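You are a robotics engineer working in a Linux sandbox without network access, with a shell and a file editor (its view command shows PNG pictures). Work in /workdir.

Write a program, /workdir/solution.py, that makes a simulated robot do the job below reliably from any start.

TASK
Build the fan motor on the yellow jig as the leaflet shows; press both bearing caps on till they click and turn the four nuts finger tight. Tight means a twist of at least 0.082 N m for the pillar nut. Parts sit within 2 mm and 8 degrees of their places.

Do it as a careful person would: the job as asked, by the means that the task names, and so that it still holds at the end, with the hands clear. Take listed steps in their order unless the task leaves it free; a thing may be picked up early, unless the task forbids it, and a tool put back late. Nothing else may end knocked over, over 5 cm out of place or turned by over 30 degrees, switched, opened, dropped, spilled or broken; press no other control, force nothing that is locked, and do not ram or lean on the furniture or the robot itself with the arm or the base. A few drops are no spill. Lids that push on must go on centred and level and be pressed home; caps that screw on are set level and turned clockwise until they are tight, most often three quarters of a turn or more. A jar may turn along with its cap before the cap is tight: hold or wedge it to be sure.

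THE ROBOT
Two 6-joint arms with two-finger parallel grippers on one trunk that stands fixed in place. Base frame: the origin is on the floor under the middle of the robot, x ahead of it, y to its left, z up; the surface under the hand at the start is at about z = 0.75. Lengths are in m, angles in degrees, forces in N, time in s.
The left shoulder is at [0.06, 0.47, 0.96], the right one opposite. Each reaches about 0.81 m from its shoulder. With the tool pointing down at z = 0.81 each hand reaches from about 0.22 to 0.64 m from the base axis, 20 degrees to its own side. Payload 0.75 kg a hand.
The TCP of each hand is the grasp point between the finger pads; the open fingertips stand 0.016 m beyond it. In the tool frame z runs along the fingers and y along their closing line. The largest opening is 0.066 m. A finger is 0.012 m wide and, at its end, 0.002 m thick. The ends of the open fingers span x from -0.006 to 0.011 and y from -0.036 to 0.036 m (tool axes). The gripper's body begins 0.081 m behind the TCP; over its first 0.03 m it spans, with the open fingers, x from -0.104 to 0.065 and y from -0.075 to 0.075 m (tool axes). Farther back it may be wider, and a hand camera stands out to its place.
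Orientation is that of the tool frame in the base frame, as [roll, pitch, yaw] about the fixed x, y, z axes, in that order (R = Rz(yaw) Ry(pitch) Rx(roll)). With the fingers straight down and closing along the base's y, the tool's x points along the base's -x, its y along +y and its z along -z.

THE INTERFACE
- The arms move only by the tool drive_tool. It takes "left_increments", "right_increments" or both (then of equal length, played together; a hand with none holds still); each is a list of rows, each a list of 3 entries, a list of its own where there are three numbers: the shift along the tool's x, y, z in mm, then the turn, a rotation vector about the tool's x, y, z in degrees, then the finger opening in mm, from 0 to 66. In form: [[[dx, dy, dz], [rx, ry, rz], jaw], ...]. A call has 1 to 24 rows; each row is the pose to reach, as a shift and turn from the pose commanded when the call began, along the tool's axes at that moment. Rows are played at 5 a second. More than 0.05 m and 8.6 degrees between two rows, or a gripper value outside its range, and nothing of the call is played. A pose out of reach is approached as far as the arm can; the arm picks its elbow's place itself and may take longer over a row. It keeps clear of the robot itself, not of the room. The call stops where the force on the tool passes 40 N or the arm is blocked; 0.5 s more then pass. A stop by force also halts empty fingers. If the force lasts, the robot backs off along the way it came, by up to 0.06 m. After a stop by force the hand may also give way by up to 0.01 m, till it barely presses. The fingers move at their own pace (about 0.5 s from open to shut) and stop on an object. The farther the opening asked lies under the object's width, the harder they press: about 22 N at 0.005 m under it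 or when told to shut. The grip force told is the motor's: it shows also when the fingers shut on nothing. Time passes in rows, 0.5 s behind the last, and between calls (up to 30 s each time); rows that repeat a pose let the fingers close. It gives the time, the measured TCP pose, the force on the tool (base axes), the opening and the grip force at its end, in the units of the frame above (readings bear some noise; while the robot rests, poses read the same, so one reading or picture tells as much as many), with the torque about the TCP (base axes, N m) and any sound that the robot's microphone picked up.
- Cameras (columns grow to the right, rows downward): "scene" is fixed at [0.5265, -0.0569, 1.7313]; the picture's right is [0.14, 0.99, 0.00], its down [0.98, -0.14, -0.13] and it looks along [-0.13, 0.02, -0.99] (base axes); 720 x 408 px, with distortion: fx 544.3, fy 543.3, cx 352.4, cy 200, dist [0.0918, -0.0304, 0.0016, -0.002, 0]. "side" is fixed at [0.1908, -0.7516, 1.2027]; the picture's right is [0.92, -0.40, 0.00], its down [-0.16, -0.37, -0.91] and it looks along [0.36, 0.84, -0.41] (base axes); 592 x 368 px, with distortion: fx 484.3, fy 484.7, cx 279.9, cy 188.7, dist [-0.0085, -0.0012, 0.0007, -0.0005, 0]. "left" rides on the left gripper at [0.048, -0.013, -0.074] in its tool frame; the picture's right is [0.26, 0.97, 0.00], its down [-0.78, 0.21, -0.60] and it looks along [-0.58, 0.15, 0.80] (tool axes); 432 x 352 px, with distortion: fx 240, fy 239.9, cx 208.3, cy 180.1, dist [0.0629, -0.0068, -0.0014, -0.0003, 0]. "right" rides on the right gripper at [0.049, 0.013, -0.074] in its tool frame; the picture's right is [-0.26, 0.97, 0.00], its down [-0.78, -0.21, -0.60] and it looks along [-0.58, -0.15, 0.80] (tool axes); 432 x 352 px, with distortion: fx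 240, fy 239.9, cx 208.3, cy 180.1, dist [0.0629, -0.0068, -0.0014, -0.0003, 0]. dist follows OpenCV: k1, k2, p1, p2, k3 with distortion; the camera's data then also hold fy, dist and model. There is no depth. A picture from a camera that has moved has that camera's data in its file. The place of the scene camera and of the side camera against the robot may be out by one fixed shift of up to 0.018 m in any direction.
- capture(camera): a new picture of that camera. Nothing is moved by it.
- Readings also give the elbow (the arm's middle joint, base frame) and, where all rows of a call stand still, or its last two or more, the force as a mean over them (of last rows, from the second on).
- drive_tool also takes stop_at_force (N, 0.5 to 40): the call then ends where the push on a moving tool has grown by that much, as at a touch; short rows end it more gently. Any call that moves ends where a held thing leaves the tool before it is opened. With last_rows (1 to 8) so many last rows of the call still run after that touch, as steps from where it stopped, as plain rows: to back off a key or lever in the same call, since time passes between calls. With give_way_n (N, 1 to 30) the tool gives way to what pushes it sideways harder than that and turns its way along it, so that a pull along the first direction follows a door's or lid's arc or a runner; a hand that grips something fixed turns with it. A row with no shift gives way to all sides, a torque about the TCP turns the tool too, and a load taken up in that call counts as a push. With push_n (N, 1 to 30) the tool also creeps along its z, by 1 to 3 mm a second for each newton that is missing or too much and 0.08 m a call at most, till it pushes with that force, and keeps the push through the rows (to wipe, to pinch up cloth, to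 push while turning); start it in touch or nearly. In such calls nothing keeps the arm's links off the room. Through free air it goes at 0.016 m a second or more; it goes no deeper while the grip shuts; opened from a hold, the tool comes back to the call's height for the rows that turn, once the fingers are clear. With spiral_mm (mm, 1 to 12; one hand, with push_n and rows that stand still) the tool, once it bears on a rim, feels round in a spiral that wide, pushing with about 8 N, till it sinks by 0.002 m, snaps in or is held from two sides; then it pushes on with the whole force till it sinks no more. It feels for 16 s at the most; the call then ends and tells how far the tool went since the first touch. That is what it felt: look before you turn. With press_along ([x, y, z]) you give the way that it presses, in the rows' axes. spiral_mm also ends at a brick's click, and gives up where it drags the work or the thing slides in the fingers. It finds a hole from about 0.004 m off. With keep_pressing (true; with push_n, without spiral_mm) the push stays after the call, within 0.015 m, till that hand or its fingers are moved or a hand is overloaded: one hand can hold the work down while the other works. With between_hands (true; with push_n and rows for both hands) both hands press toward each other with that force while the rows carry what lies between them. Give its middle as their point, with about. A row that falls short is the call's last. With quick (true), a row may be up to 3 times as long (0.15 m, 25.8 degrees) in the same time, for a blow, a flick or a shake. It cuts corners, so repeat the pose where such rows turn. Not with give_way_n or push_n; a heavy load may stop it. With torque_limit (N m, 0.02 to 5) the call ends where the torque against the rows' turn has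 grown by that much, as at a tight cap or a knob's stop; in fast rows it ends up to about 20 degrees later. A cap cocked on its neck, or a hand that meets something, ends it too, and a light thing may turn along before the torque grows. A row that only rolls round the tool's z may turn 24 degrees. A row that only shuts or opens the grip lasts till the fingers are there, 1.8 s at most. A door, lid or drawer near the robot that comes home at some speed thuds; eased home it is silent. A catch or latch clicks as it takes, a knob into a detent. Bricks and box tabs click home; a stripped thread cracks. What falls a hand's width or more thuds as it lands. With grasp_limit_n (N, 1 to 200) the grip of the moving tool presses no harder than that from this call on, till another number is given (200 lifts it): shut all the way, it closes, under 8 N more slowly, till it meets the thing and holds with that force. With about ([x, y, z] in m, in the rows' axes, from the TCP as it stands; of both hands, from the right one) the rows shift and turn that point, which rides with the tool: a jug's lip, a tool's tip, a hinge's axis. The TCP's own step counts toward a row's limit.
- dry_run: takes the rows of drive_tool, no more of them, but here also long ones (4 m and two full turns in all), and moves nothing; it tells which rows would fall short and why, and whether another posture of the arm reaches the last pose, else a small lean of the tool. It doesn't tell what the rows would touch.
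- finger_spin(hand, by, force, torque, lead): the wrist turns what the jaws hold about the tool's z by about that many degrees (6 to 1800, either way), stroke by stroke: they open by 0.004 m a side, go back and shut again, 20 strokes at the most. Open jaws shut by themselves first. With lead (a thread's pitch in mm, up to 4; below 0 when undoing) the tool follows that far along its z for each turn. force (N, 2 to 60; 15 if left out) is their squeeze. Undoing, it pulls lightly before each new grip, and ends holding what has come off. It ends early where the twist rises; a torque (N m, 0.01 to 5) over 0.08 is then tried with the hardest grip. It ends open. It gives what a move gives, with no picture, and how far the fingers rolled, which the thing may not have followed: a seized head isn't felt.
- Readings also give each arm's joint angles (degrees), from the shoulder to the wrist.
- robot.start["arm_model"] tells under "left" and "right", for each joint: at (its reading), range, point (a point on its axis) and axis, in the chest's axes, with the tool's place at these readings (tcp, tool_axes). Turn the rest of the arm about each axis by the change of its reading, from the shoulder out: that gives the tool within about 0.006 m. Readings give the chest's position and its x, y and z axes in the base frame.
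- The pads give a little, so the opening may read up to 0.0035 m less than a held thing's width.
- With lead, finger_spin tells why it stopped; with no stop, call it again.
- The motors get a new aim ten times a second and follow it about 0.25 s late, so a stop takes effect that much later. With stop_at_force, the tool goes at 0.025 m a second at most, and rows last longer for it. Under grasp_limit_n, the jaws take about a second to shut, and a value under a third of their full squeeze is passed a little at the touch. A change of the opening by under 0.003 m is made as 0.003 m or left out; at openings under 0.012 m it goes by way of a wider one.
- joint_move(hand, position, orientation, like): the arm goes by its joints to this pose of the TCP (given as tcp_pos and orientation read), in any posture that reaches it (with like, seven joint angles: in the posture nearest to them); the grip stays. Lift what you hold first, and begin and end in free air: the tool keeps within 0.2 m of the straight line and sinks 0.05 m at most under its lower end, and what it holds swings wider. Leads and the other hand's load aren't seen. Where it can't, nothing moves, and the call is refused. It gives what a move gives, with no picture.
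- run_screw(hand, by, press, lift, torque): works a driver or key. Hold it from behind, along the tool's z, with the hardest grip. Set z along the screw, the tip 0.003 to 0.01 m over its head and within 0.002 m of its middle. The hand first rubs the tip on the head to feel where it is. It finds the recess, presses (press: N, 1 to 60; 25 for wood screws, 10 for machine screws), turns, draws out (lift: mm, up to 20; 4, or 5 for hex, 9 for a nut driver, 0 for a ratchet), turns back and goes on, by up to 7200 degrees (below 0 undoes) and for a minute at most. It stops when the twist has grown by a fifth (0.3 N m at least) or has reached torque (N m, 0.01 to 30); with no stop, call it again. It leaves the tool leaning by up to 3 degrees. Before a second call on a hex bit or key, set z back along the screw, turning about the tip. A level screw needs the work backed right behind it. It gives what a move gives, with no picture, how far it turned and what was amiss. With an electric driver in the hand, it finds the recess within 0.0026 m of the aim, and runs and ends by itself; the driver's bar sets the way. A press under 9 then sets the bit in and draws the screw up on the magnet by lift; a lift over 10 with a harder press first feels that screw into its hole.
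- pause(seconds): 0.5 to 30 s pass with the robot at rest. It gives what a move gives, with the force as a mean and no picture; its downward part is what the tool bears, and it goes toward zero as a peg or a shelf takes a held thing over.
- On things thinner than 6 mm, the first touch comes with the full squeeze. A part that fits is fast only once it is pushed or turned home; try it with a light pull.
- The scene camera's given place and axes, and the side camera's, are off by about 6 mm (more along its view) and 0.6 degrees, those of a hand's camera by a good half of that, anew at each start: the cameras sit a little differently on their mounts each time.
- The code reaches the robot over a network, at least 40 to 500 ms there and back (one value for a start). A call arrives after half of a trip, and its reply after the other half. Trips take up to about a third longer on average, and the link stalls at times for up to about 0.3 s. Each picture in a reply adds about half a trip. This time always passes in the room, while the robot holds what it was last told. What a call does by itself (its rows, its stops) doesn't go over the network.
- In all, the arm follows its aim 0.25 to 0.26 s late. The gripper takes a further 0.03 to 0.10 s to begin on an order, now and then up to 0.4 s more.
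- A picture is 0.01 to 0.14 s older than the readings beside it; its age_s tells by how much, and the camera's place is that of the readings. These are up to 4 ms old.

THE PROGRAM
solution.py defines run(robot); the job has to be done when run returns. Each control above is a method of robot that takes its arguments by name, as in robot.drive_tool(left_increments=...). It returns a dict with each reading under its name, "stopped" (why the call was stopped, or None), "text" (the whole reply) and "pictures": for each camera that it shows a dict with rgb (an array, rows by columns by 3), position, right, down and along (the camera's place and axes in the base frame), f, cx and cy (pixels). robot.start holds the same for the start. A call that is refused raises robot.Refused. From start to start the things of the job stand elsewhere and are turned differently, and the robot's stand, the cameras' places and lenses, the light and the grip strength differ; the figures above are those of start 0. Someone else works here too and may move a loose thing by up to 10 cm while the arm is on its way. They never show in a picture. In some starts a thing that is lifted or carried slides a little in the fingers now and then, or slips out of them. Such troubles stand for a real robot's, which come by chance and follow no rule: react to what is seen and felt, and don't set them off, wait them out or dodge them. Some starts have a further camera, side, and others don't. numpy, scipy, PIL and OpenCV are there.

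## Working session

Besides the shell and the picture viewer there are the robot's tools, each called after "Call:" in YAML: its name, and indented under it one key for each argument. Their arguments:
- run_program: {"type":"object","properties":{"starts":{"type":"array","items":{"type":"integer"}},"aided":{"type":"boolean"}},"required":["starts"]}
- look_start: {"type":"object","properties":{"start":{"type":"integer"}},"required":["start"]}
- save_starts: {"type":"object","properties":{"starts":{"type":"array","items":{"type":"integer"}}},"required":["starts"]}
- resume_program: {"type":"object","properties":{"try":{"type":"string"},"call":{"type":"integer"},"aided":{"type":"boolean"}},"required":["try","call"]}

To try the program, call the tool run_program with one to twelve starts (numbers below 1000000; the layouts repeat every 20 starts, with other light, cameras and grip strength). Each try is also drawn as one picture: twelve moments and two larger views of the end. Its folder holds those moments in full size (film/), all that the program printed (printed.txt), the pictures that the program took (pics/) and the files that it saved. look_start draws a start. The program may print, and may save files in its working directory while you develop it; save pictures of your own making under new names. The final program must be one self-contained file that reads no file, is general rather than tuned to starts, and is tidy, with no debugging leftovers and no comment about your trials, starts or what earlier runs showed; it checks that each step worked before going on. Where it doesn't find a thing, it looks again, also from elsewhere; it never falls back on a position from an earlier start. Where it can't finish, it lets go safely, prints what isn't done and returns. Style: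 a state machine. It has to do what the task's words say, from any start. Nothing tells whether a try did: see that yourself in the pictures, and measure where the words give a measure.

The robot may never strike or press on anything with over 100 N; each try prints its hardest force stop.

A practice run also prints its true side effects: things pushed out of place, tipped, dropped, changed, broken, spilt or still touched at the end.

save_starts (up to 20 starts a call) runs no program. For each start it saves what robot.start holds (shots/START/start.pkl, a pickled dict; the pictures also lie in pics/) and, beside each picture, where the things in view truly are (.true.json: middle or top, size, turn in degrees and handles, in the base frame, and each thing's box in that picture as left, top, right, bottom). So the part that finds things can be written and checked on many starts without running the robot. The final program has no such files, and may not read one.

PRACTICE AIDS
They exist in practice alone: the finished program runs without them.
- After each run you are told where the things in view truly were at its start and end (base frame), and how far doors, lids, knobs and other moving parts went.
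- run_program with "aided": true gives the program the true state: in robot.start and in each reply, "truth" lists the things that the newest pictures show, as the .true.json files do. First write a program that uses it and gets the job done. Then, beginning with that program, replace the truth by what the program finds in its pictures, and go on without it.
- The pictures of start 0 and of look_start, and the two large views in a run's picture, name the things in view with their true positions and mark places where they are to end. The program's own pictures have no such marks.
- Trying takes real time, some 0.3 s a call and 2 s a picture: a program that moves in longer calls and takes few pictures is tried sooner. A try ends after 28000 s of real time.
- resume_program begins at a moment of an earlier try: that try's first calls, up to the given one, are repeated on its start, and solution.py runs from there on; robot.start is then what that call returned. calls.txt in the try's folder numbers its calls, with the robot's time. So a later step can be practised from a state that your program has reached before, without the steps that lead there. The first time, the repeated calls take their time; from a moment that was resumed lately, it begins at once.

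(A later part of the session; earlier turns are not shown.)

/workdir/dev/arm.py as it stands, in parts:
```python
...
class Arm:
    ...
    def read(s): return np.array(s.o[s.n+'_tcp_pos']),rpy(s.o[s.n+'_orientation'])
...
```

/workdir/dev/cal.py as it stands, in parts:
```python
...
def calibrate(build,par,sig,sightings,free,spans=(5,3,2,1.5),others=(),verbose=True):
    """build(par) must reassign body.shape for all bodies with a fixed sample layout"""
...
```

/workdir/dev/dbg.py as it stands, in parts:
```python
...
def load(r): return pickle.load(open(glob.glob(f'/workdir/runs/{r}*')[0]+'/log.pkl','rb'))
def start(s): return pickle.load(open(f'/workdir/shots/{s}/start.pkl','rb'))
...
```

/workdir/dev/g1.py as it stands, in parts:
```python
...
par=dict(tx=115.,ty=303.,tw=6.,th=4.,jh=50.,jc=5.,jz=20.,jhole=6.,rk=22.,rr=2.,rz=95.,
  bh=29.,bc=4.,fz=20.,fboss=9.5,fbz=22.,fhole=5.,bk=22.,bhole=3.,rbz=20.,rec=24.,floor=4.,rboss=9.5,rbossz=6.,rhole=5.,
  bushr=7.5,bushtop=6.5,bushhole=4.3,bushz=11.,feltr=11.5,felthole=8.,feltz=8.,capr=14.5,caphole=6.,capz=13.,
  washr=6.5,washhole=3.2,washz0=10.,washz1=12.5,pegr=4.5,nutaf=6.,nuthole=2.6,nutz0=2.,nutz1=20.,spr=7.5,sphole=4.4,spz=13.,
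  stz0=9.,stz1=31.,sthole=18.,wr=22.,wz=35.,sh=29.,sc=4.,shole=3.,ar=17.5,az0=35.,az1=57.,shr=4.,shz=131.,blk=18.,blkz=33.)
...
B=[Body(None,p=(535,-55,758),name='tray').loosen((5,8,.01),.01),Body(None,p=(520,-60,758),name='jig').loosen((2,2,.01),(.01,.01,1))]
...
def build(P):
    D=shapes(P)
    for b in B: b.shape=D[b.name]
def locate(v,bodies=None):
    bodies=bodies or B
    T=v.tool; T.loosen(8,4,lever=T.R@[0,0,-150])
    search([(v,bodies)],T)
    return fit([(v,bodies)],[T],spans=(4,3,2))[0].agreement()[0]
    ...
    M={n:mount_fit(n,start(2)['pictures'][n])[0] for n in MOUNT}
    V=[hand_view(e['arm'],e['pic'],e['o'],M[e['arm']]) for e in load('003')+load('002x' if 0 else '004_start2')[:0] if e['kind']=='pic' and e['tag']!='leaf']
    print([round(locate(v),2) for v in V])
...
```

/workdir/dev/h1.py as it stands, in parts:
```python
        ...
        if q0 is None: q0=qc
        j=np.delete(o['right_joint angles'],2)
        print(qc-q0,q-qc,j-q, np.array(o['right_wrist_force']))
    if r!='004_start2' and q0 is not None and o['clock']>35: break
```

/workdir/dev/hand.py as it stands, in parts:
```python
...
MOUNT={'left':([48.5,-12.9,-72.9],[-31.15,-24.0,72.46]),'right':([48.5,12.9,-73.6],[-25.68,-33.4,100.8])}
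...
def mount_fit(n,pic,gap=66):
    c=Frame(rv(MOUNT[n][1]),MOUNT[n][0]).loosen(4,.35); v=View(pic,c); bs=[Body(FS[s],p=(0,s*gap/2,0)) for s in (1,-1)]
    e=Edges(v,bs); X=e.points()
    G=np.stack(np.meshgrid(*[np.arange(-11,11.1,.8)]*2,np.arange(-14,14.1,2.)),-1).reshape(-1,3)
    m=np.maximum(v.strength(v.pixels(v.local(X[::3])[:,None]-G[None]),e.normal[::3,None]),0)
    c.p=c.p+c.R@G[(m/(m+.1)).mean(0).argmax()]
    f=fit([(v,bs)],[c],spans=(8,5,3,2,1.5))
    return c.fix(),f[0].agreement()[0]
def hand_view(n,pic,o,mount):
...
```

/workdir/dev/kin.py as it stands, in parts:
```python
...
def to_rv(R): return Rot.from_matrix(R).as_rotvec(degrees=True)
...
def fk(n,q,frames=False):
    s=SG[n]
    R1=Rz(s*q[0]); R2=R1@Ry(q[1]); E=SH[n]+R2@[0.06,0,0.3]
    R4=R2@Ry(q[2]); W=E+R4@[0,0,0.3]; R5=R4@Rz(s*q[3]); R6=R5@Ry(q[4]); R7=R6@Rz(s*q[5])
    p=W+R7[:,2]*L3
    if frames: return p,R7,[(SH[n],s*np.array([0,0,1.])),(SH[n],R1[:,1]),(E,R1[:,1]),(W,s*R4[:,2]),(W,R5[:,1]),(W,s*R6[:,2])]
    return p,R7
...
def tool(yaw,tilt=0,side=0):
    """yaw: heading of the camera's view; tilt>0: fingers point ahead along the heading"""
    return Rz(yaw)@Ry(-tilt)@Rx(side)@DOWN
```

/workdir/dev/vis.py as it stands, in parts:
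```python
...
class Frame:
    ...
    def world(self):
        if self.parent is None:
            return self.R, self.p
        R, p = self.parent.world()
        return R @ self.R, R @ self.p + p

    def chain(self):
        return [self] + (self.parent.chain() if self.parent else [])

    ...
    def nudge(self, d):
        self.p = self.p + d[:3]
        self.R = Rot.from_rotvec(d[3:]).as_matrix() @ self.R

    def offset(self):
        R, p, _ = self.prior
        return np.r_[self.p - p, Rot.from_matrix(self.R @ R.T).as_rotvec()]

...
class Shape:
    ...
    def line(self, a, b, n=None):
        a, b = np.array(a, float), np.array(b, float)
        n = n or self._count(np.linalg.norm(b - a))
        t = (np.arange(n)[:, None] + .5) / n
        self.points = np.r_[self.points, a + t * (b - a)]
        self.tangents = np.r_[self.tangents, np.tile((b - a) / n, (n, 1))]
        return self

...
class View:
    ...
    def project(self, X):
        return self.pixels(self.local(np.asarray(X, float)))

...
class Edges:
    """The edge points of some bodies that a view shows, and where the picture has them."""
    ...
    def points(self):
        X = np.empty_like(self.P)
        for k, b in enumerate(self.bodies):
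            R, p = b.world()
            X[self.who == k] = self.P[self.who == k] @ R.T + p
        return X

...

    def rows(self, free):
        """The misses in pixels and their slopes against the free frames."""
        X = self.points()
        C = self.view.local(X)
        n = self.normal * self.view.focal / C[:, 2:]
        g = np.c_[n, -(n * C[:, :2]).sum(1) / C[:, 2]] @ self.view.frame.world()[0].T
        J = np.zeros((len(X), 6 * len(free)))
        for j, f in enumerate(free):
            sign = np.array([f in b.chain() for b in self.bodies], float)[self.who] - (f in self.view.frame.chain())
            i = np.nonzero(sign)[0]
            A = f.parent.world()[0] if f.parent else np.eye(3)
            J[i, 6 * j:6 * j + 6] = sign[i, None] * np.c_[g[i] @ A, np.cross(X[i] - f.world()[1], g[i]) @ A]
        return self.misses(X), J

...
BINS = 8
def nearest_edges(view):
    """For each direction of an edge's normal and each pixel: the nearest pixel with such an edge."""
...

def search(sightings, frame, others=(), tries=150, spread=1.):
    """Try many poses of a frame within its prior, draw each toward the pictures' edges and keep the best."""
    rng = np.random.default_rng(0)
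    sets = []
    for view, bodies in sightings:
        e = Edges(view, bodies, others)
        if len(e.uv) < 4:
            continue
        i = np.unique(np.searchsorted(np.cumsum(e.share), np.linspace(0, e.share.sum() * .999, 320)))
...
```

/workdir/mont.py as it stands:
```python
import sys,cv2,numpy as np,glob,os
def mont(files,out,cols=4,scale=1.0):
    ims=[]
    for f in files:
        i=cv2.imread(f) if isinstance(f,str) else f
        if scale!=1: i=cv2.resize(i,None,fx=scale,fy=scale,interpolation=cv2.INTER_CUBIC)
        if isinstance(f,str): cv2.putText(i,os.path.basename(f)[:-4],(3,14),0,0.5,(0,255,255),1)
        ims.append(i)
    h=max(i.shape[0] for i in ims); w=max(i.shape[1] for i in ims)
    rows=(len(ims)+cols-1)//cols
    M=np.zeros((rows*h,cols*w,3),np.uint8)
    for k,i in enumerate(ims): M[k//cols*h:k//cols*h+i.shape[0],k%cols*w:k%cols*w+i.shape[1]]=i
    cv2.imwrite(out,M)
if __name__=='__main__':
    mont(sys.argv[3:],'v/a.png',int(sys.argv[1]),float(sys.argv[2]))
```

View /workdir/v/a.png

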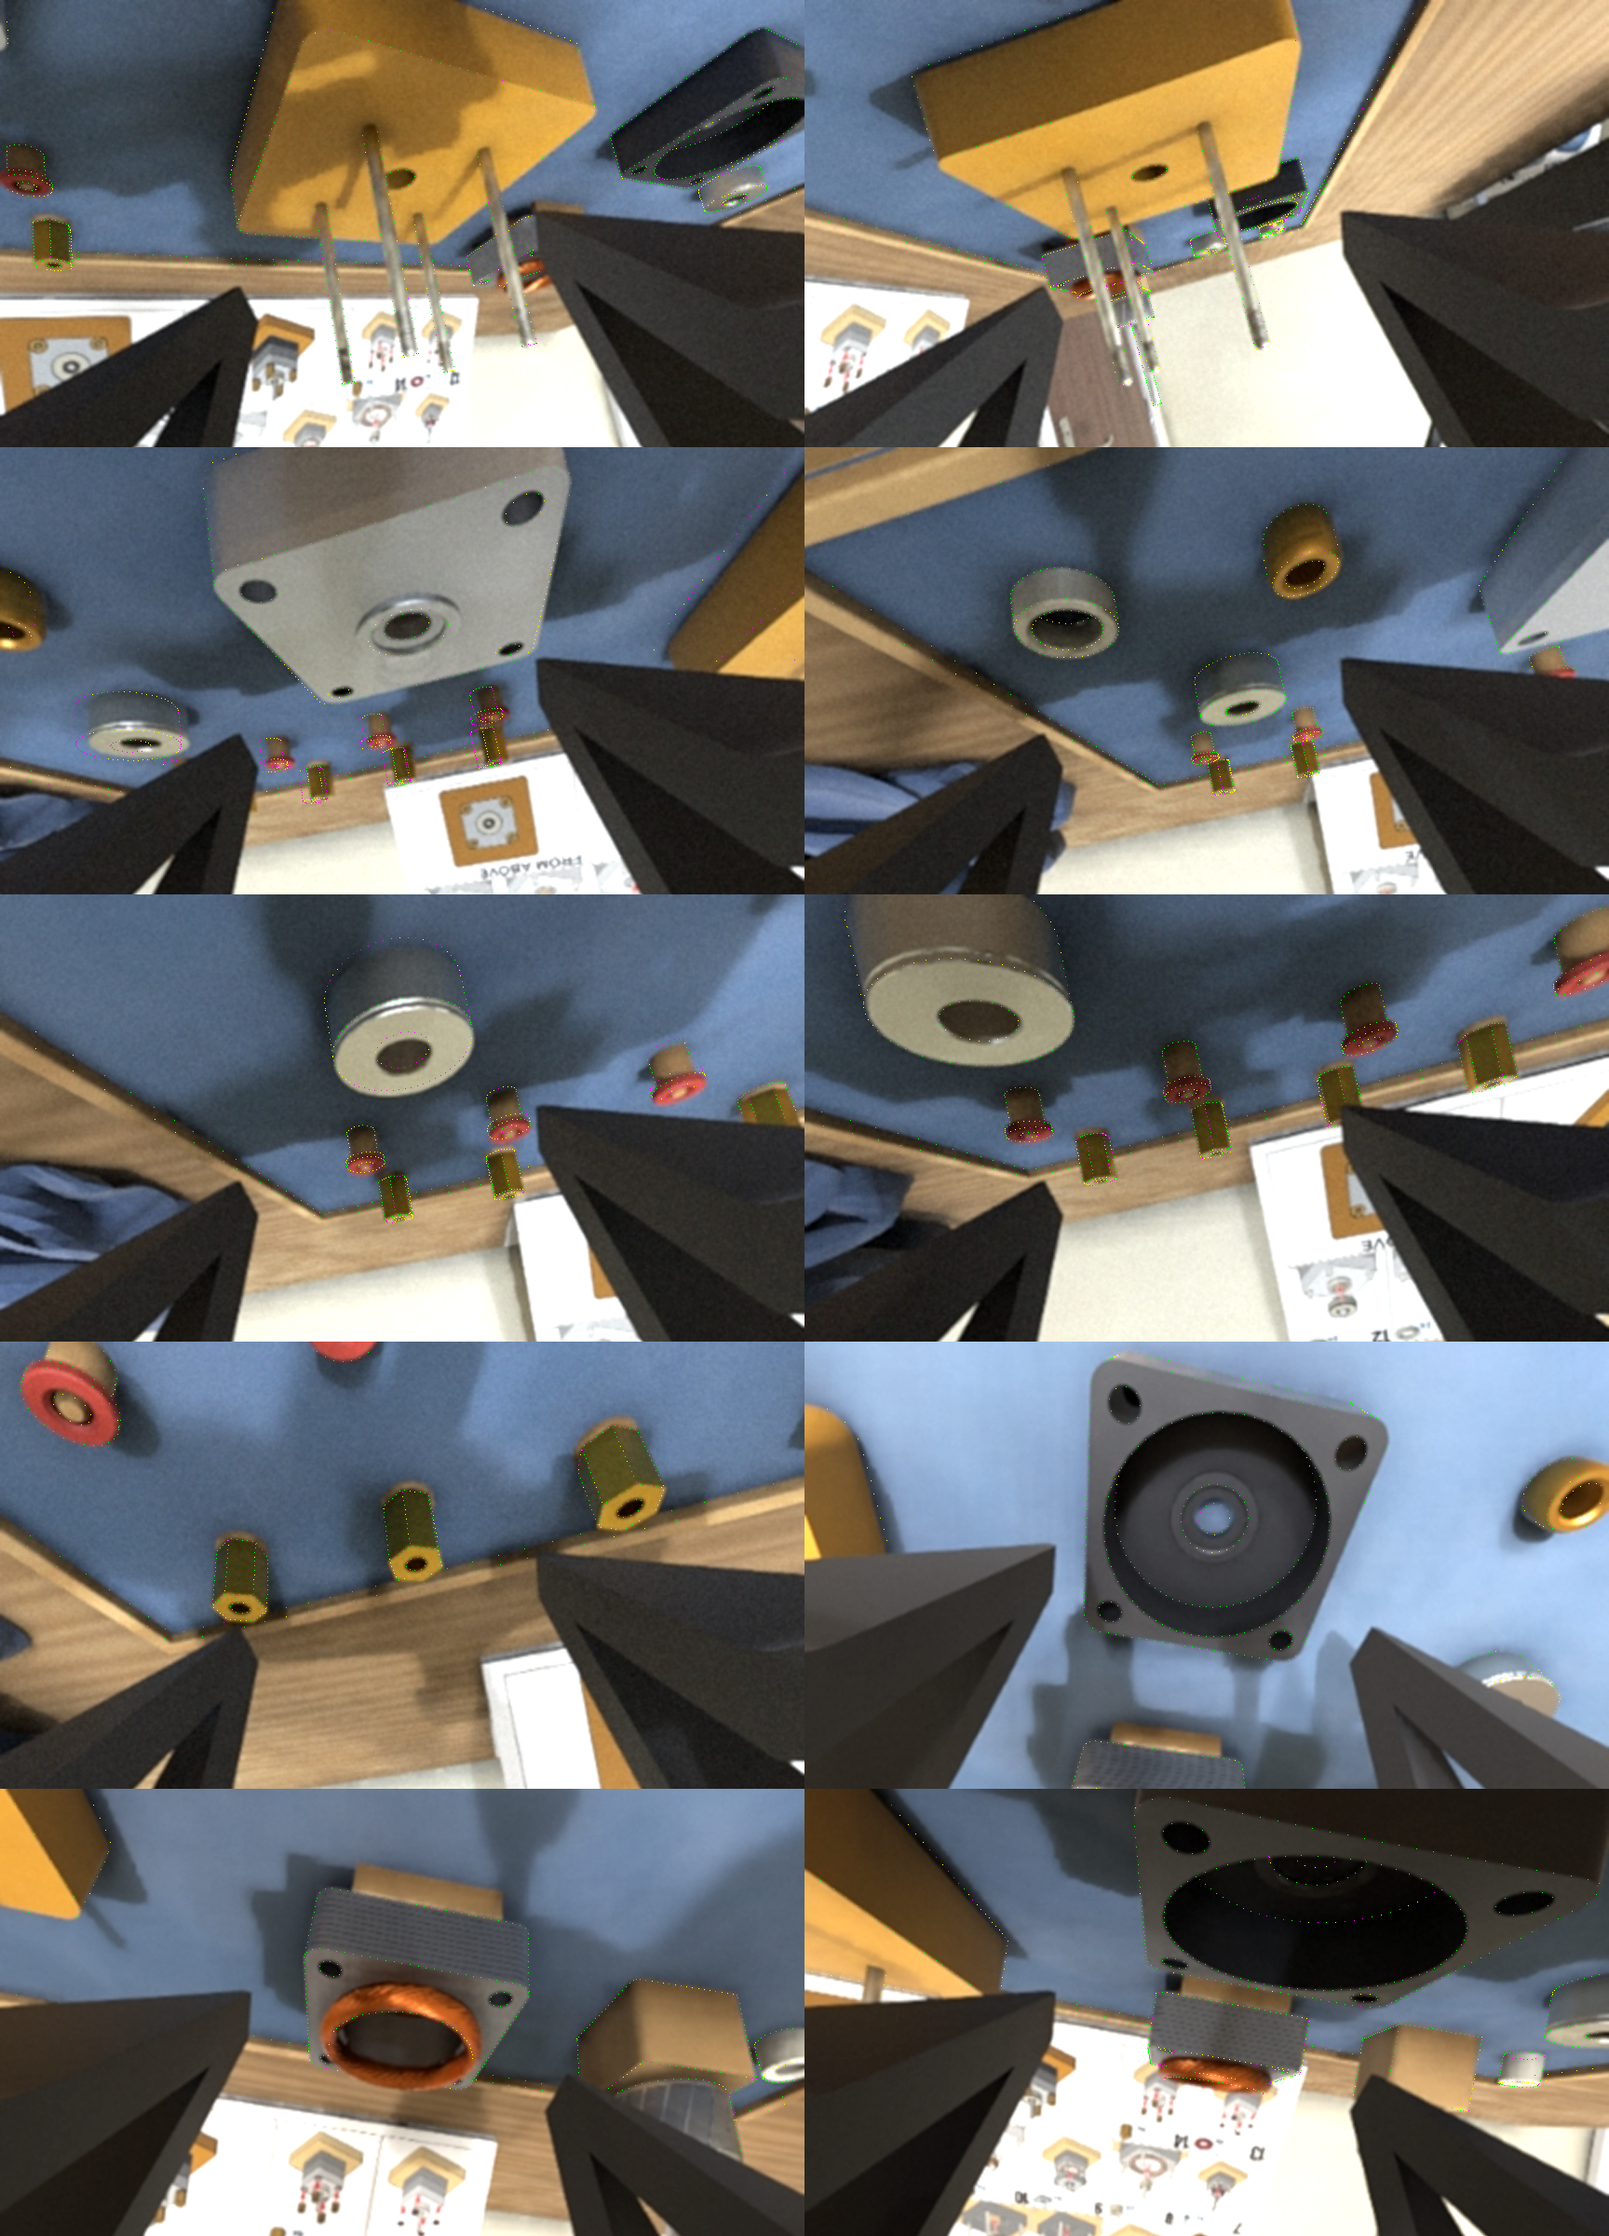

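```bash
cd /workdir/dev && python - <<'EOF'
s=open('vis.py').read()
a=s.index('def search(')
s=s[:a]+'''def search(sightings, frame, others=(), tries=200, spread=1.):
    """Try many poses of a frame within its prior, draw each toward the pictures' edges and keep the best."""
    sets = []
    for view, bodies in sightings:
        e = Edges(view, bodies, others)
        sign = e.signs(frame)
        share = e.share * (sign != 0)
        if share.sum() > 3:
            i = np.unique(np.searchsorted(np.cumsum(share), np.linspace(.001, .999, 320) * share.sum()))
            bins = np.round(np.arctan2(*e.normal[i].T[::-1]) / np.pi * BINS).astype(int) % BINS
            sets.append((view, e.points()[i], sign[i[0]], e.rows([frame])[1][i], e.normal[i], bins, share.sum() / len(i)))
    info, now, origin = frame.prior[2], frame.offset(), frame.world()[1]
    axes = frame.parent.world()[0] if frame.parent else np.eye(3)
    D = np.random.default_rng(0).standard_normal((tries, 6)) @ np.linalg.cholesky(np.linalg.inv(info)).T * spread - now
    D[0] = 0
    for scale in (14, 10, 7, 5, 4, 4, 3, 2.5, 2, 1.5, 1.5) if sets else ():
        H, g = np.tile(info, (len(D), 1, 1)), (D + now) @ info
        score = -.5 * (g * (D + now)).sum(1)
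        shift, turn = D[:, None, :3] @ axes.T, Rot.from_rotvec(D[:, 3:] @ axes.T).as_matrix()
        for view, X, sign, J, normal, bins, share in sets:
            moved = (X - origin) @ turn.transpose(0, 2, 1) + shift if sign > 0 else (X - origin - shift) @ turn
            at = view.project(moved + origin)
            x, y = np.moveaxis(np.clip(np.round(at), 0, view.size - 1).astype(int), 2, 0)
            miss = at - nearest_edges(view)[bins, y, x]
            near = share / (1 + (miss ** 2).sum(2) / scale ** 2) ** 2
            H += (near @ (J[:, :, None] * J[:, None]).reshape(-1, 36)).reshape(-1, 6, 6) / scale ** 2
            g += (near * (miss * normal).sum(2)) @ J / scale ** 2
            score += near.sum(1)
        D -= np.linalg.solve(H, g[..., None])[..., 0]
        if scale <= 4:
            D = D[np.argsort(-score)[:len(D) // 2 + 1]]
    frame.nudge(D[0])
'''
s=s.replace('''    def rows(self, free):''','''    def signs(self, frame):
        """1 where a frame carries the edge point, -1 where it carries the camera, 0 where both or neither."""
        return np.array([frame in b.chain() for b in self.bodies], float)[self.who] - (frame in self.view.frame.chain())

    def rows(self, free):''')
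s=s.replace("sign = np.array([f in b.chain() for b in self.bodies], float)[self.who] - (f in self.view.frame.chain())\n            i =","sign = self.signs(f)\n            i =")
open('vis.py','w').write(s)
EOF
cat > g4.py <<'EOF'
from g1 import *
import time
p,bs,ts=pickle.load(open('g3.pkl','rb')); par.update(p); par['tw']=6; par['sphole']=4.4
for b,(R,q) in zip(B,bs): b.R,b.p=R,q
build(par)
def qs(v):
    q=np.array(v.o[v.n+'_joint angles'])[[0,1,3,4,5,6]]
    p,R,ax=fk(v.n,q,True); J=np.array([np.r_[np.cross(a,p-o)*1000*np.pi/180,a] for o,a in ax]).T
    d=np.r_[v.tool.p-v.read[1],to_rv(v.tool.R@v.read[0].T)]
    return q,J,d
if __name__=='__main__':
  M={n:mount_fit(n,start(2)['pictures'][n])[0] for n in MOUNT}
  V=[hand_view(e['arm'],e['pic'],e['o'],M[e['arm']]) for e in load('003') if e['kind']=='pic' and e['tag']!='leaf']
  t=time.time()
  print(np.array([locate(v) for v in V]),time.time()-t)
  sig={k:1.0 for k in par if k not in('tw','sphole')}
  free=[v.tool for v in V]+B[:2]
  calibrate(build,par,sig,[(v,B) for v in V],free,spans=(4,3,2,1.5))
  print(B[0].p,B[1].p,to_rv(B[1].R))
  pickle.dump((par,[(b.R,b.p) for b in B],[(v.tool.R,v.tool.p) for v in V]),open('g4.pkl','wb'))
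  for v in V:
    q,J,d=qs(v); print(v.n[0],q,d,np.linalg.solve(J,d))
EOF
time python g4.py
```

```text
[0.77 0.74 0.69 0.75 0.71 0.69 0.79 0.54 0.78 0.76 0.81 0.46 0.83 0.73 0.81 0.81 0.75 0.81 0.7  0.77 0.74] 2.7563419342041016
tx=114.13(0.07), ty=307.51(0.10), th=3.72(0.05), jh=50.36(0.04), jc=6.87(0.19), jz=23.43(0.06), jhole=6.33(0.10), rk=22.60(0.03), rr=2.26(0.02), rz=94.04(0.14), bh=29.05(0.02), bc=5.40(0.12), fz=19.83(0.07), fboss=8.56(0.06), fbz=21.53(0.16), fhole=4.84(0.07), bk=22.48(0.03), bhole=2.92(0.03), rbz=19.52(0.06), rec=25.19(0.03), floor=3.93(0.10), rboss=8.45(0.08), rbossz=4.57(0.11), rhole=3.89(0.13), bushr=7.26(0.08), bushtop=6.62(0.04), bushhole=4.00(0.07), bushz=10.40(0.08), feltr=11.42(0.04), felthole=7.78(0.07), feltz=7.09(0.09), capr=14.68(0.02), caphole=5.75(0.05), capz=12.61(0.05), washr=6.45(0.03), washhole=1.91(0.07), washz0=10.38(0.08), washz1=12.31(0.06), pegr=4.76(0.04), nutaf=5.91(0.03), nuthole=2.33(0.08), nutz0=1.82(0.10), nutz1=19.57(0.08), spr=7.59(0.10), spz=12.73(0.14), stz0=10.09(0.08), stz1=29.74(0.07), sthole=18.00(1.00), wr=20.49(0.17), wz=37.35(0.13), sh=29.03(0.06), sc=5.01(0.32), shole=2.78(0.09), ar=17.50(0.08), az0=34.32(0.11), az1=56.04(0.11), shr=3.67(0.05), shz=131.16(0.45), blk=17.66(0.05), blkz=30.90(0.11)
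agree [0.76 0.75 0.7  0.75 0.7  0.69 0.8  0.76 0.78 0.75 0.82 0.45 0.87 0.75 0.83 0.81 0.75 0.82 0.7  0.77 0.75]
[535.21 -56.96 758.  ] [520.42 -60.07 758.  ] [ 0.   -0.    0.05]
r [ 51.3  39.8  62.8 -16.9  66.7  56.5] [ 5.2  -4.04  0.42 -1.96 -0.16 -2.33] [-0.06  1.62 -2.96 -1.51  3.38  1.74]
r [43.  32.7 77.3 -1.6 52.4  3.8] [ 3.2  -1.81 -2.57 -2.06  0.73 -1.69] [ 0.19  1.52 -2.54 -1.86  3.02  2.55]
r [ 33.6  37.1  67.1  15.6  63.8 -51.9] [ 0.38 -0.17 -3.07 -2.09  1.55 -1.15] [ 0.38  1.63 -2.82 -1.76  3.05  2.91]
r [ 42.8  26.4 105.9 -30.1   4.   32.1] [ 3.42  0.16 -4.23 -1.19  1.08 -1.11] [ 0.12  0.98 -1.72  5.07  2.52 -4.36]
r [ 61.7  39.7  90.2 -74.3  48.4 114.3] [ 7.63  0.07  6.86  0.24 -2.1  -1.72] [-0.11  0.7  -1.65 -1.08  2.19  1.18]
r [  20.4   42.7   84.    68.5   55.6 -113.2] [-4.25  4.91 -0.14 -0.44  2.74  1.27] [ 0.44  0.93 -2.11 -2.3   2.35  3.97]
r [31.8 41.9 76.2 -0.1 62.7 31.8] [ 3.12 -2.89 -0.55 -2.67  0.87 -1.52] [ 0.24  1.64 -3.01 -2.01  3.52  2.7 ]
r [ 44.2  28.9 112.1 -73.8  27.8 108.6] [ 9.89 -1.    4.13 -0.86 -1.5  -1.86] [-0.03  0.85 -1.97  0.27  2.53  0.12]
r [21.8 32.1 96.3  0.2 52.2 21.5] [ 2.53 -1.81  0.04 -2.27  1.43 -1.28] [ 0.37  1.36 -2.58 -1.99  3.38  2.89]
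r [  32.9   20.9  131.1 -107.6   21.4  135.4] [11.7   1.11  5.51 -0.29 -2.   -1.3 ] [ 0.11  0.6  -1.73  1.09  1.87 -0.5 ]
r [19.8 41.5 78.6 -0.4 60.7 19.9] [ 2.42 -1.92  0.   -2.29  1.52 -1.46] [ 0.34  1.66 -3.18 -1.83  3.75  2.7 ]
r [ 28.   26.6 118.2 -92.7  17.8 114.9] [10.17 -1.13  4.53 -0.12 -1.29  1.06] [-0.94  0.23 -1.04 -2.97 -0.55  0.98]
r [22.7 41.8 77.  -7.6 48.3 27. ] [ 2.79 -1.49 -0.69 -1.85  1.22 -1.67] [ 0.34  1.55 -3.06 -1.8   3.63  2.53]
r [  32.1   31.6  115.2 -113.7   26.3  138.2] [10.77  2.13  7.15  0.17 -2.12 -1.19] [ 0.15  0.56 -1.81  0.69  1.68 -0.11]
r [ 23.4  40.4  82.7 -22.2  32.   39.9] [ 3.72 -1.12 -0.81 -1.38  0.98 -1.77] [ 0.34  1.34 -2.81 -1.15  3.55  1.84]
l [42.3 57.6 43.7  0.1 79.3 42.2] [ 0.53 -6.24 -0.47 -0.81 -2.23 -4.59] [ 0.75 -1.01  2.07 -0.95 -3.24 -3.67]
l [ 55.5  40.1  88.6 -54.2  40.4  94.6] [ -6.39 -10.55   1.95   1.41  -0.45  -5.38] [ 0.93 -0.47  0.71 -1.18 -1.84 -3.3 ]
l [ 45.   50.7  58.4 -26.   53.   57.2] [-1.48 -8.57  3.68  1.08 -1.73 -5.03] [ 0.76 -0.67  1.17 -1.29 -2.34 -3.29]
l [ 56.4  45.   86.9 -78.5  44.  115.5] [ -8.   -10.4    0.28   2.7    0.31  -4.83] [ 0.9  -0.47  0.73 -0.91 -1.63 -3.66]
l [ 43.7  32.1 102.9 -80.   32.6 109.9] [ -7.98 -10.54   0.99   2.19   0.45  -5.18] [ 0.88 -0.78  1.   -0.87 -1.83 -3.64]
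l [  30.5   30.1  112.7 -145.8   14.   153.3] [-12.81  -5.42  -2.57   3.31   0.87  -4.56] [ 0.72 -0.97  1.22 -0.93 -2.03 -3.7 ]
real	0m10.951s
user	0m14.414s
sys	0m0.232s
```

```bash
cd /workdir/dev && cat > g5.py <<'EOF'
from g4 import *
p,bs,ts=pickle.load(open('g4.pkl','rb')); par.update(p)
for b,(R,q) in zip(B,bs): b.R,b.p=R,q
build(par)
def views(run,s):
    M={n:mount_fit(n,start(s)['pictures'][n])[0] for n in MOUNT}
    V=[hand_view(e['arm'],e['pic'],e['o'],M[e['arm']]) for e in load(run) if e['kind']=='pic' and e['tag']!='leaf' and e['arm'] in M]
    V+=[hand_view(n,start(s)['pictures'][n],start(s),M[n]) for n in M]
    for v in V: v.a=locate(v)
    return V
def design(v):
    q,J,d=qs(v); R,p=v.read
    T=np.zeros((6,6)); T[:3,:3]=R; T[3:,3:]=R
    W=np.eye(6); W[:3,3:]=np.cross(np.eye(3),p-SH[v.n]*1000).T*np.pi/180
    return J,T,W,d
if __name__=='__main__':
  V=views('003',2)
  for n in MOUNT:
    U=[v for v in V if v.n==n and v.a>.6]
    for name,use in (('J',[0]),('JT',[0,1]),('JTW',[0,1,2]),('TW',[1,2])):
        w=np.tile([1/.3]*3+[1/.15]*3,len(U))
        A=np.concatenate([np.concatenate([design(v)[k] for k in use],1) for v in U]); d=np.concatenate([design(v)[3] for v in U])
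        sg=np.concatenate([[np.ones(6)*2,[4,4,4,2,2,2],[3,3,3,1,1,1]][k] for k in use])
        x=np.linalg.solve((A.T*w*w)@A+np.diag(1/sg**2),(A.T*w*w)@d); r=(d-A@x).reshape(-1,6)
        print(n,name,x,'\n   rms',np.sqrt((r**2).mean(0)))
        if name=='JT': print(r)
  for s in (2,3,8):
    V=views('004_start%d'%s,s)
    print(s)
    for v in V: q,J,d=qs(v); print(v.n[0],round(v.a,2),q,d)
EOF
time python g5.py
```

```text
left J [ 0.76 -0.61  0.9  -0.93 -2.1  -3.65] 
   rms [0.4  0.77 1.08 0.23 0.22 0.12]
left JT [ 0.78 -0.54  0.98 -0.71 -2.06 -1.85 -1.54 -0.26 -0.67  0.08 -0.44  1.86] 
   rms [0.45 0.85 0.79 0.2  0.11 0.09]
[[-0.37  0.84 -1.46 -0.14 -0.14  0.04]
 [-0.04 -1.26 -0.04  0.01  0.    0.06]
 [ 0.44  0.94 -0.08  0.07 -0.07  0.13]
 [ 0.19 -0.47 -0.04  0.16  0.03  0.17]
 [-0.29 -0.16  0.93  0.08  0.12  0.07]
 [-0.41  1.05  1.13  0.2   0.14 -0.03]
 [-0.88 -0.73 -0.19 -0.43 -0.14 -0.  ]]
left JTW [ 0.33 -0.37  0.23 -0.76 -2.21 -2.02 -2.18 -1.9   0.79  0.04 -0.14  2.05 -6.19  1.2   0.84  0.25  0.12 -0.05] 
   rms [0.21 0.27 0.27 0.12 0.1  0.08]
left TW [ -4.17 -16.4   -9.72   1.46  -0.19   4.73  -1.88  10.52 -13.29  -0.23  -0.39  -0.3 ] 
   rms [1.15 1.58 1.48 0.58 1.4  0.47]
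right J [ 0.16  0.98 -1.72 -1.59  2.3   2.35] 
   rms [1.32 1.32 1.18 0.45 0.49 0.11]
right JT [ 0.2   0.82 -1.24 -1.53  2.09  1.34 -3.04  0.19 -0.05  0.29  0.23  1.04] 
   rms [0.78 0.88 1.01 0.23 0.24 0.14]
[[ 0.89 -0.46  0.2  -0.22 -0.09  0.07]
 [ 0.7  -0.98 -0.88 -0.06  0.05  0.  ]
 [ 1.37 -0.1  -0.65  0.1   0.41  0.08]
 [-0.61 -0.91 -2.16  0.14  0.19  0.34]
 [ 1.16 -0.94  0.1  -0.23 -0.23  0.26]
 [ 1.14  0.67 -0.38  0.02  0.67  0.22]
 [ 0.39  0.56  0.92 -0.34 -0.06 -0.07]
 [ 0.54 -0.81 -0.07 -0.24 -0.08  0.08]
 [-0.25  0.89  1.26 -0.23  0.09 -0.06]
 [-1.24 -0.33  0.67  0.4   0.21 -0.11]
 [ 0.36  1.31  1.46 -0.17  0.19 -0.04]
 [ 0.4   1.37  0.88 -0.17  0.04  0.01]
 [-0.1   0.17  0.34 -0.06  0.02  0.14]
 [ 0.38  1.53  0.4  -0.12  0.06  0.07]
 [-0.68  0.75 -1.76 -0.46 -0.25 -0.1 ]]
right JTW [ 0.18  0.15 -0.14 -1.59  2.1   1.26 -2.3   0.01 -0.75  0.06 -0.01  1.44  5.57  2.35 -0.74 -0.18 -0.15  0.21] 
   rms [0.37 0.27 0.43 0.17 0.11 0.09]
right TW [-0.24  3.28 10.54  1.11 -0.51  2.2   6.97 -8.83 20.   -1.    0.74  0.81] 
   rms [1.69 2.13 2.51 0.69 1.31 0.77]
2
r 0.8 [41.6 41.2 59.7 -0.6 65.4  1.9] [ 3.41 -1.93 -1.88 -2.2   0.74 -1.88]
r 0.78 [41.9 41.2 59.8 -0.1 66.   2. ] [ 3.12 -2.28 -1.88 -2.24  0.72 -1.88]
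r 0.79 [42.3 41.2 60.4  0.3 66.4  2.9] [ 3.23 -2.17 -2.   -2.3   0.63 -1.91]
r 0.79 [42.5 41.2 61.5  0.8 66.7  3. ] [ 3.47 -2.17 -1.87 -2.35  0.61 -1.86]
r 0.79 [42.9 41.1 62.   1.3 67.5  3.7] [ 3.24 -2.12 -2.   -2.5   0.6  -1.86]
r 0.8 [42.8 41.  62.2  1.  66.8  3.7] [ 3.11 -1.7  -1.95 -2.44  0.6  -1.85]
r 0.79 [42.5 40.9 61.1  0.7 66.6  3. ] [ 2.94 -1.77 -2.05 -2.34  0.63 -1.85]
r 0.79 [42.1 40.9 60.1  0.2 66.2  2.3] [ 3.01 -1.97 -1.92 -2.23  0.65 -1.9 ]
r 0.8 [41.7 41.4 59.4 -0.3 65.7  2. ] [ 3.13 -2.33 -1.91 -2.27  0.8  -1.86]
r 0.79 [41.6 41.8 58.7 -1.  65.4  1.4] [ 3.26 -1.88 -1.94 -2.15  0.73 -1.89]
r 0.8 [41.1 42.5 57.7 -1.2 64.4  0.9] [ 3.18 -1.9  -1.95 -2.08  0.79 -1.94]
r 0.8 [40.7 42.8 57.3 -1.9 64.1  0.6] [ 3.2  -1.64 -2.   -2.09  0.82 -1.98]
r 0.81 [40.6 43.5 56.4 -2.5 63.7  0. ] [ 2.9  -1.47 -1.96 -2.11  0.93 -1.97]
r 0.79 [40.6 43.5 57.  -2.2 63.7  0.1] [ 3.05 -1.98 -2.01 -2.06  0.81 -1.95]
r 0.77 [41.  43.5 57.9 -1.6 64.6  0.8] [ 2.93 -1.89 -2.04 -2.1   0.74 -1.91]
r 0.8 [41.4 43.2 59.  -1.2 64.5  1.2] [ 3.35 -1.92 -1.92 -2.17  0.7  -1.89]
r 0.79 [41.5 43.  59.2 -0.5 65.5  1.7] [ 3.16 -2.1  -2.08 -2.28  0.7  -1.86]
r 0.8 [41.8 42.6 60.1 -0.2 65.7  2.2] [ 2.99 -2.18 -2.07 -2.29  0.7  -1.87]
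r 0.79 [42.  42.2 60.3  0.6 66.5  2.4] [ 3.03 -2.3  -1.89 -2.35  0.69 -1.87]
r 0.79 [42.4 41.4 61.6  0.9 66.8  3.1] [ 3.18 -2.14 -1.92 -2.41  0.67 -1.86]
r 0.8 [42.7 40.8 62.4  1.2 67.2  3.4] [ 3.15 -2.2  -1.9  -2.45  0.61 -1.86]
r 0.76 [ 49.6  22.5 101.1  -0.4  56.7  50.2] [ 5.48 -4.46 -1.16 -2.76  0.13 -1.37]
r 0.75 [ 49.6  22.6 101.1   0.2  56.7  49.3] [ 5.55 -4.49 -1.22 -2.76  0.17 -1.33]
r 0.73 [ 49.6  22.6 101.2   0.2  56.7  49.3] [ 4.7  -3.42  0.02 -2.78  0.32 -1.47]
r 0.76 [ 49.6  22.6 101.2   0.2  56.7  49.3] [ 4.48 -4.13  0.47 -2.66  0.37 -1.34]
r 0.79 [ 49.6  22.7 101.2   0.2  56.7  49.3] [ 4.23 -4.49  1.15 -2.67  0.44 -1.23]
r 0.49 [ 49.6  22.7 101.2   0.2  56.8  49.3] [ 2.57 -1.19  0.26 -0.51 -0.74  1.09]
l 0.65 [  47.9   27.1  108.5   73.7   29.5 -104.2] [-3.99  0.   -0.34  0.94 -4.77 -2.32]
l 0.68 [  47.9   27.1  108.5   73.7   29.5 -104.2] [-3.82 -0.12 -0.36  0.93 -4.75 -2.32]
l 0.67 [  47.9   27.1  108.5   73.7   29.5 -104.2] [-4.02 -0.06 -0.17  0.96 -4.72 -2.31]
l 0.71 [53.6 24.3 61.9  0.  94.7 53.3] [-0.54 -6.15 -0.26 -1.42 -2.06 -4.45]
r 0.78 [40.2  5.4 87.8  0.1 87.6 39.8] [ 3.74 -3.04 -0.73 -3.01  0.26 -2.18]
3
r 0.82 [41.7 41.  60.1 -0.7 64.9  1.9] [ 3.03  4.1  -1.09 -3.3  -1.8   0.38]
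r 0.78 [41.9 41.1 59.9  0.  65.8  2. ] [ 3.04  3.81 -1.39 -3.36 -1.79  0.41]
r 0.79 [42.1 41.1 60.8  0.6 66.1  2.6] [ 3.27  3.43 -1.23 -3.42 -1.84  0.44]
r 0.78 [42.5 41.1 61.3  0.8 66.9  3.4] [ 3.22  3.46 -1.34 -3.46 -1.87  0.44]
r 0.8 [42.7 40.7 62.4  1.4 67.   3.5] [ 3.22  3.23 -1.69 -3.46 -1.9   0.5 ]
r 0.8 [42.7 40.6 62.2  1.3 67.   3.5] [ 3.17  3.42 -1.55 -3.46 -1.91  0.48]
r 0.79 [42.5 40.6 61.5  0.6 66.2  3. ] [ 3.24  3.64 -1.23 -3.42 -1.85  0.47]
r 0.78 [42.2 40.7 60.5  0.  65.6  2.6] [ 3.15  3.81 -1.24 -3.38 -1.83  0.39]
r 0.8 [41.8 40.9 60.3 -0.2 65.3  1.7] [ 3.21  3.84 -1.16 -3.34 -1.8   0.42]
r 0.68 [41.5 41.8 58.8 -0.8 64.7  1.6] [ 2.66  3.05 -2.17 -2.85 -1.9   0.29]
r 0.8 [41.2 42.3 58.  -1.3 64.8  0.9] [ 3.15  4.29 -0.93 -3.32 -1.76  0.29]
r 0.81 [40.9 42.6 57.6 -1.7 64.1  0.2] [ 3.04  4.35 -1.04 -3.32 -1.69  0.28]
r 0.75 [40.7 43.2 56.8 -2.3 63.5  0.1] [ 2.76  4.03 -1.16 -3.16 -1.78  0.27]
r 0.8 [40.7 43.2 57.3 -1.9 63.6  0. ] [ 2.97  4.18 -0.97 -3.27 -1.72  0.3 ]
r 0.8 [41.1 43.2 57.7 -1.7 64.1  1. ] [ 2.93  4.14 -1.05 -3.33 -1.74  0.33]
r 0.82 [41.2 43.2 58.4 -1.  65.   1. ] [ 3.25  3.8  -1.29 -3.34 -1.78  0.4 ]
r 0.8 [41.5 43.  59.1 -0.6 65.3  1.7] [ 3.19  3.95 -1.32 -3.4  -1.81  0.45]
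r 0.79 [41.8 42.3 60.2  0.1 65.5  1.9] [ 3.09  3.69 -1.25 -3.41 -1.74  0.53]
r 0.78 [42.1 41.9 60.7  0.4 66.3  2.6] [ 3.03  3.64 -1.29 -3.44 -1.86  0.51]
r 0.78 [42.5 41.4 61.5  0.8 66.5  3.2] [ 3.21  3.57 -1.47 -3.47 -1.85  0.49]
r 0.79 [42.8 40.8 62.4  1.3 67.4  3.4] [ 3.43  3.33 -1.51 -3.48 -1.93  0.51]
r 0.77 [ 49.8  22.5 101.4  -0.1  56.7  49.9] [ 6.79  0.85 -1.05 -3.08 -2.16  1.94]
r 0.63 [ 49.8  22.5 101.4   0.   56.7  49.9] [ 7.59  1.74 -0.12 -3.67 -1.63  1.88]
r 0.77 [ 49.8  22.6 101.4   0.1  56.7  49.9] [ 7.25  1.01 -1.53 -3.14 -2.16  1.86]
r 0.77 [ 49.9  22.6 101.4  -0.1  56.8  50.2] [ 5.34  0.4   0.9  -2.92 -1.91  2.06]
r 0.76 [ 49.9  22.7 101.4   0.   56.9  50.2] [ 5.03  0.44  1.48 -2.76 -1.94  2.02]
r 0.24 [ 49.9  22.7 101.4   0.2  56.9  49.5] [ 7.25 -8.55  1.91 -2.52 -2.62 -1.91]
l 0.53 [  47.8   26.9  108.6   73.1   29.5 -103.4] [-21.68  16.64   1.16   3.29   2.32  -3.27]
l 0.7 [  47.8   26.9  108.6   73.1   29.5 -103.4] [-20.31  15.26  -0.34   2.95   1.7   -5.31]
l 0.7 [  47.8   26.9  108.6   73.1   29.5 -103.4] [-20.71  11.86  -0.23   3.13   1.69  -5.06]
l 0.7 [52.7 20.8 77.5  0.  82.6 52.5] [ 8.04  3.3   0.43  4.78 -4.62  0.29]
r 0.76 [50.   4.9 81.9  0.2 94.1 49.7] [ 6.67 -1.68 -0.97 -3.46 -2.9  -0.71]
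8
r 0.88 [41.6 41.  60.  -0.6 65.2  1.7] [ 0.93 -0.88  4.38  5.11  2.73 -5.21]
r 0.87 [41.8 41.  60.1 -0.2 65.9  1.8] [ 0.63 -0.64  4.48  5.05  2.72 -5.2 ]
r 0.84 [42.1 40.9 61.   0.2 66.   2.5] [ 0.71 -0.11  4.62  4.95  2.69 -5.33]
r 0.84 [42.5 40.9 61.4  0.8 66.8  3.3] [ 0.35  0.02  4.6   4.85  2.69 -5.39]
r 0.86 [42.6 40.5 62.7  1.4 66.9  3.4] [ 0.59  0.34  4.57  4.8   2.69 -5.47]
r 0.84 [42.7 40.5 62.   0.9 67.2  3.4] [ 0.52 -0.1   4.69  4.84  2.68 -5.41]
r 0.84 [42.5 40.5 61.1  0.4 66.6  2.9] [ 0.56  0.09  4.6   4.91  2.74 -5.32]
r 0.85 [42.1 40.8 60.2  0.  66.   2.3] [ 0.59 -0.45  4.75  5.02  2.74 -5.22]
r 0.87 [41.8 41.3 59.6 -0.4 65.7  2.1] [ 0.89 -0.67  4.6   5.1   2.74 -5.18]
r 0.87 [41.5 41.9 58.5 -0.8 65.3  1.3] [ 0.65 -0.81  4.42  5.12  2.74 -5.14]
r 0.4 [41.3 42.  58.4 -1.5 64.3  1.2] [-4.95  0.68  6.96  4.47  1.59 -5.01]
r 0.48 [40.9 42.9 57.2 -1.8 63.9  0.3] [-3.42  3.29  8.17  3.58  1.89 -6.2 ]
r 0.37 [40.7 43.1 56.9 -2.4 63.1  0.1] [-4.32  2.27  8.42  3.64  1.96 -5.23]
r 0.5 [40.7 43.1 57.3 -1.9 63.7  0.1] [-3.4   3.09  7.92  3.54  1.76 -6.21]
r 0.87 [41.  43.1 57.9 -1.7 64.5  0.8] [ 0.9  -1.05  4.29  5.19  2.65 -5.18]
r 0.39 [41.2 43.1 58.2 -1.  65.   1.1] [-4.87  3.04  9.33  3.27  1.92 -5.73]
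r 0.87 [41.6 42.6 59.7 -0.6 65.2  1.7] [ 0.75 -0.55  4.76  5.02  2.66 -5.33]
r 0.85 [41.8 42.2 60.3 -0.2 65.7  1.9] [ 0.76 -0.26  4.71  4.97  2.68 -5.36]
r 0.84 [42.2 41.9 60.5  0.4 66.3  2.7] [ 0.58 -0.05  4.48  4.93  2.66 -5.37]
r 0.84 [42.4 41.5 61.4  0.9 67.1  3. ] [ 0.33  0.02  4.8   4.86  2.67 -5.43]
r 0.86 [42.8 40.9 62.1  1.2 67.4  3.7] [ 0.61  0.33  4.68  4.8   2.69 -5.47]
r 0.52 [ 50.   22.2 101.8  -0.2  56.4  50.1] [ 3.15 -0.88 -2.58  3.5   1.75 -6.95]
r 0.82 [ 50.   22.2 101.9  -0.2  56.4  50.1] [-0.23  0.99  1.41  3.54  2.18 -6.89]
r 0.82 [ 50.   22.2 101.9  -0.1  56.4  50.1] [-0.67  1.5   2.48  3.55  2.3  -6.87]
r 0.82 [ 50.   22.3 101.9   0.   56.4  50.1] [-0.64  1.66  2.58  3.55  2.32 -6.92]
r 0.83 [ 50.   22.5 101.9   0.1  56.4  50.1] [-0.69  1.42  2.53  3.54  2.28 -6.94]
r 0.0 [ 50.   22.5 101.9  -0.1  56.5  50.3] [0. 0. 0. 0. 0. 0.]
l 0.72 [  47.8   27.   108.4   72.6   29.8 -102.9] [ 5.31  2.44  7.47 -1.87  2.98 -0.36]
l 0.71 [  47.8   27.   108.4   72.6   29.8 -102.9] [ 5.25  2.5   7.65 -1.81  2.99 -0.35]
l 0.75 [  47.8   27.   108.4   72.6   29.8 -102.9] [ 4.97  2.31  7.27 -1.83  2.91 -0.38]
l 0.77 [54.8 29.8 63.2  0.2 88.  54.4] [ 3.54 12.07 -0.56  1.31  3.87 -0.41]
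r 0.84 [38.3 -2.5 90.4 -0.1 93.  38.1] [-3.79  3.06  2.16  4.49  1.92 -4.24]
real	0m18.843s
user	0m33.322s
sys	0m0.909s
```

```bash
cd /workdir/dev && cat > k1.py <<'EOF'
from dbg import *
L=[e for r in ('003','004_start2','005_start2') for e in load(r) if e['kind']=='move' and e['arm']=='right']
print(len(L)); print(L[-1]['o']['text']); print({k:v for k,v in L[-1]['o'].items() if k.startswith('right')})
X=[];Y=[];Q=[]
for e in L:
    o=e['o']; q=np.array(o['right_joint angles'])[[0,1,3,4,5,6]]; qc=ik('right',e['cp'],e['cR'])
    if qc is None or abs(q[4])<15: continue
    p,R,ax=fk('right',q,True); J=np.array([np.r_[np.cross(a,p-c),a] for c,a in ax]).T
    W=np.r_[o['right_wrist_force'],o['right_wrist_torque']]
    d=(q-qc+180)%360-180
    if abs(d).max()>8: continue
    X.append(d);Y.append(J.T@W);Q.append(q)
X,Y,Q=map(np.array,(X,Y,Q))
import matplotlib; matplotlib.use('Agg'); import matplotlib.pyplot as plt
f,a=plt.subplots(2,3,figsize=(13,7))
for j in range(6): a.flat[j].scatter(X[:,j],Y[:,j],c=Q[:,1]+Q[:,2],s=8); a.flat[j].grid()
plt.tight_layout(); plt.savefig('/workdir/v/a.png',dpi=80)
EOF
python k1.py
```

```text
211
clock: 175.3
left_tcp_pos: [0.3297, 0.2519, 0.9923]
left_orientation: [179.4, -0.9, 179.8]
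left_wrist_force: [-0.4, -0.5, -0.4]
left_wrist_torque: [0.0, 0.04, -0.01]
left_finger_gap: 0.066
left_finger_force: 0.0
left_joint angles: [38.9, -0.1, 0.0, 103.3, 0.1, 78.0, 38.6]
left_elbow: [0.106, 0.433, 1.2601]
right_tcp_pos: [0.4867, -0.0922, 0.8925]
right_orientation: [180.0, 13.2, -140.1]
right_wrist_force: [-0.3, -0.1, 1.0]
right_wrist_torque: [-0.11, 0.09, -0.01]
right_finger_gap: 0.066
right_finger_force: 0.1
right_joint angles: [41.7, 38.3, 0.0, 65.4, -0.5, 63.1, 1.9]
right_elbow: [0.234, -0.315, 1.158]
right joints allow a turn about the tool's z of: [170.0, -170.0]
chest position: [0.0003, 0.0, 0.9599]
chest axes: [[1.0, 0.0, 0.0], [0.0, 1.0, 0.0], [0.0, 0.0, 1.0]]
{'right_tcp_pos': [0.4867, -0.0922, 0.8925], 'right_orientation': [180.0, 13.2, -140.1], 'right_wrist_force': [-0.3, -0.1, 1.0], 'right_wrist_torque': [-0.11, 0.09, -0.01], 'right_finger_gap': 0.066, 'right_finger_force': 0.1, 'right_joint angles': [41.7, 38.3, 0.0, 65.4, -0.5, 63.1, 1.9], 'right_elbow': [0.234, -0.315, 1.158], "right joints allow a turn about the tool's z of": [170.0, -170.0]}Traceback (most recent call last):
  File "/workdir/dev/k1.py", line 14, in <module>
    import matplotlib; matplotlib.use('Agg'); import matplotlib.pyplot as plt
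    ^^^^^^^^^^^^^^^^^
ModuleNotFoundError: No module named 'matplotlib'
```

```bash
cd /workdir/dev && cat >> dbg.py <<'EOF'
def plot(x,y,title='',size=(420,300),lines=False,c=None):
    w,h=size; im=np.full((h,w,3),255,np.uint8); x=np.asarray(x,float); Y=np.atleast_2d(np.asarray(y,float))
    x0,x1,y0,y1=x.min(),x.max()+1e-9,Y.min(),Y.max()+1e-9
    X=lambda v:(45+(v-x0)/(x1-x0)*(w-55)); Z=lambda v:(h-22-(v-y0)/(y1-y0)*(h-42))
    def ticks(a,b):
        s=10**np.floor(np.log10((b-a)/3)); s*=1 if (b-a)/s<8 else (2 if (b-a)/s<16 else 5); return np.arange(np.ceil(a/s),np.floor(b/s)+1)*s
    for t in ticks(x0,x1): cv2.line(im,(int(X(t)),15),(int(X(t)),h-20),(225,)*3); cv2.putText(im,'%g'%round(t,5),(int(X(t))-10,h-6),0,.35,(0,0,0))
    for t in ticks(y0,y1): cv2.line(im,(42,int(Z(t))),(w,int(Z(t))),(225,)*3); cv2.putText(im,'%g'%round(t,5),(2,int(Z(t))+4),0,.35,(0,0,0))
    for yy,col in zip(Y,[(0,0,220),(0,160,0),(220,0,0),(0,160,200),(200,0,200),(160,160,0)]):
        P=np.c_[X(x),Z(yy)].astype(np.int32)
        if lines: cv2.polylines(im,[P],False,col)
        for k,p in enumerate(P):
            if c is not None: t=(c[k]-np.min(c))/(np.ptp(c)+1e-9); col=(255*(1-t),0,255*t)
            cv2.circle(im,tuple(map(int,p)),2,col,-1)
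    cv2.putText(im,title,(48,12),0,.42,(0,0,0)); return im
EOF
sed -i '/^import matplotlib/,$d; /^print(len(L))/d' k1.py && echo "mont([plot(X[:,j],Y[:,j],str(j),c=Q[:,1]+Q[:,2]) for j in range(6)],'/workdir/v/a.png',3)" >> k1.py && python k1.py
```

```text
(no output)
```

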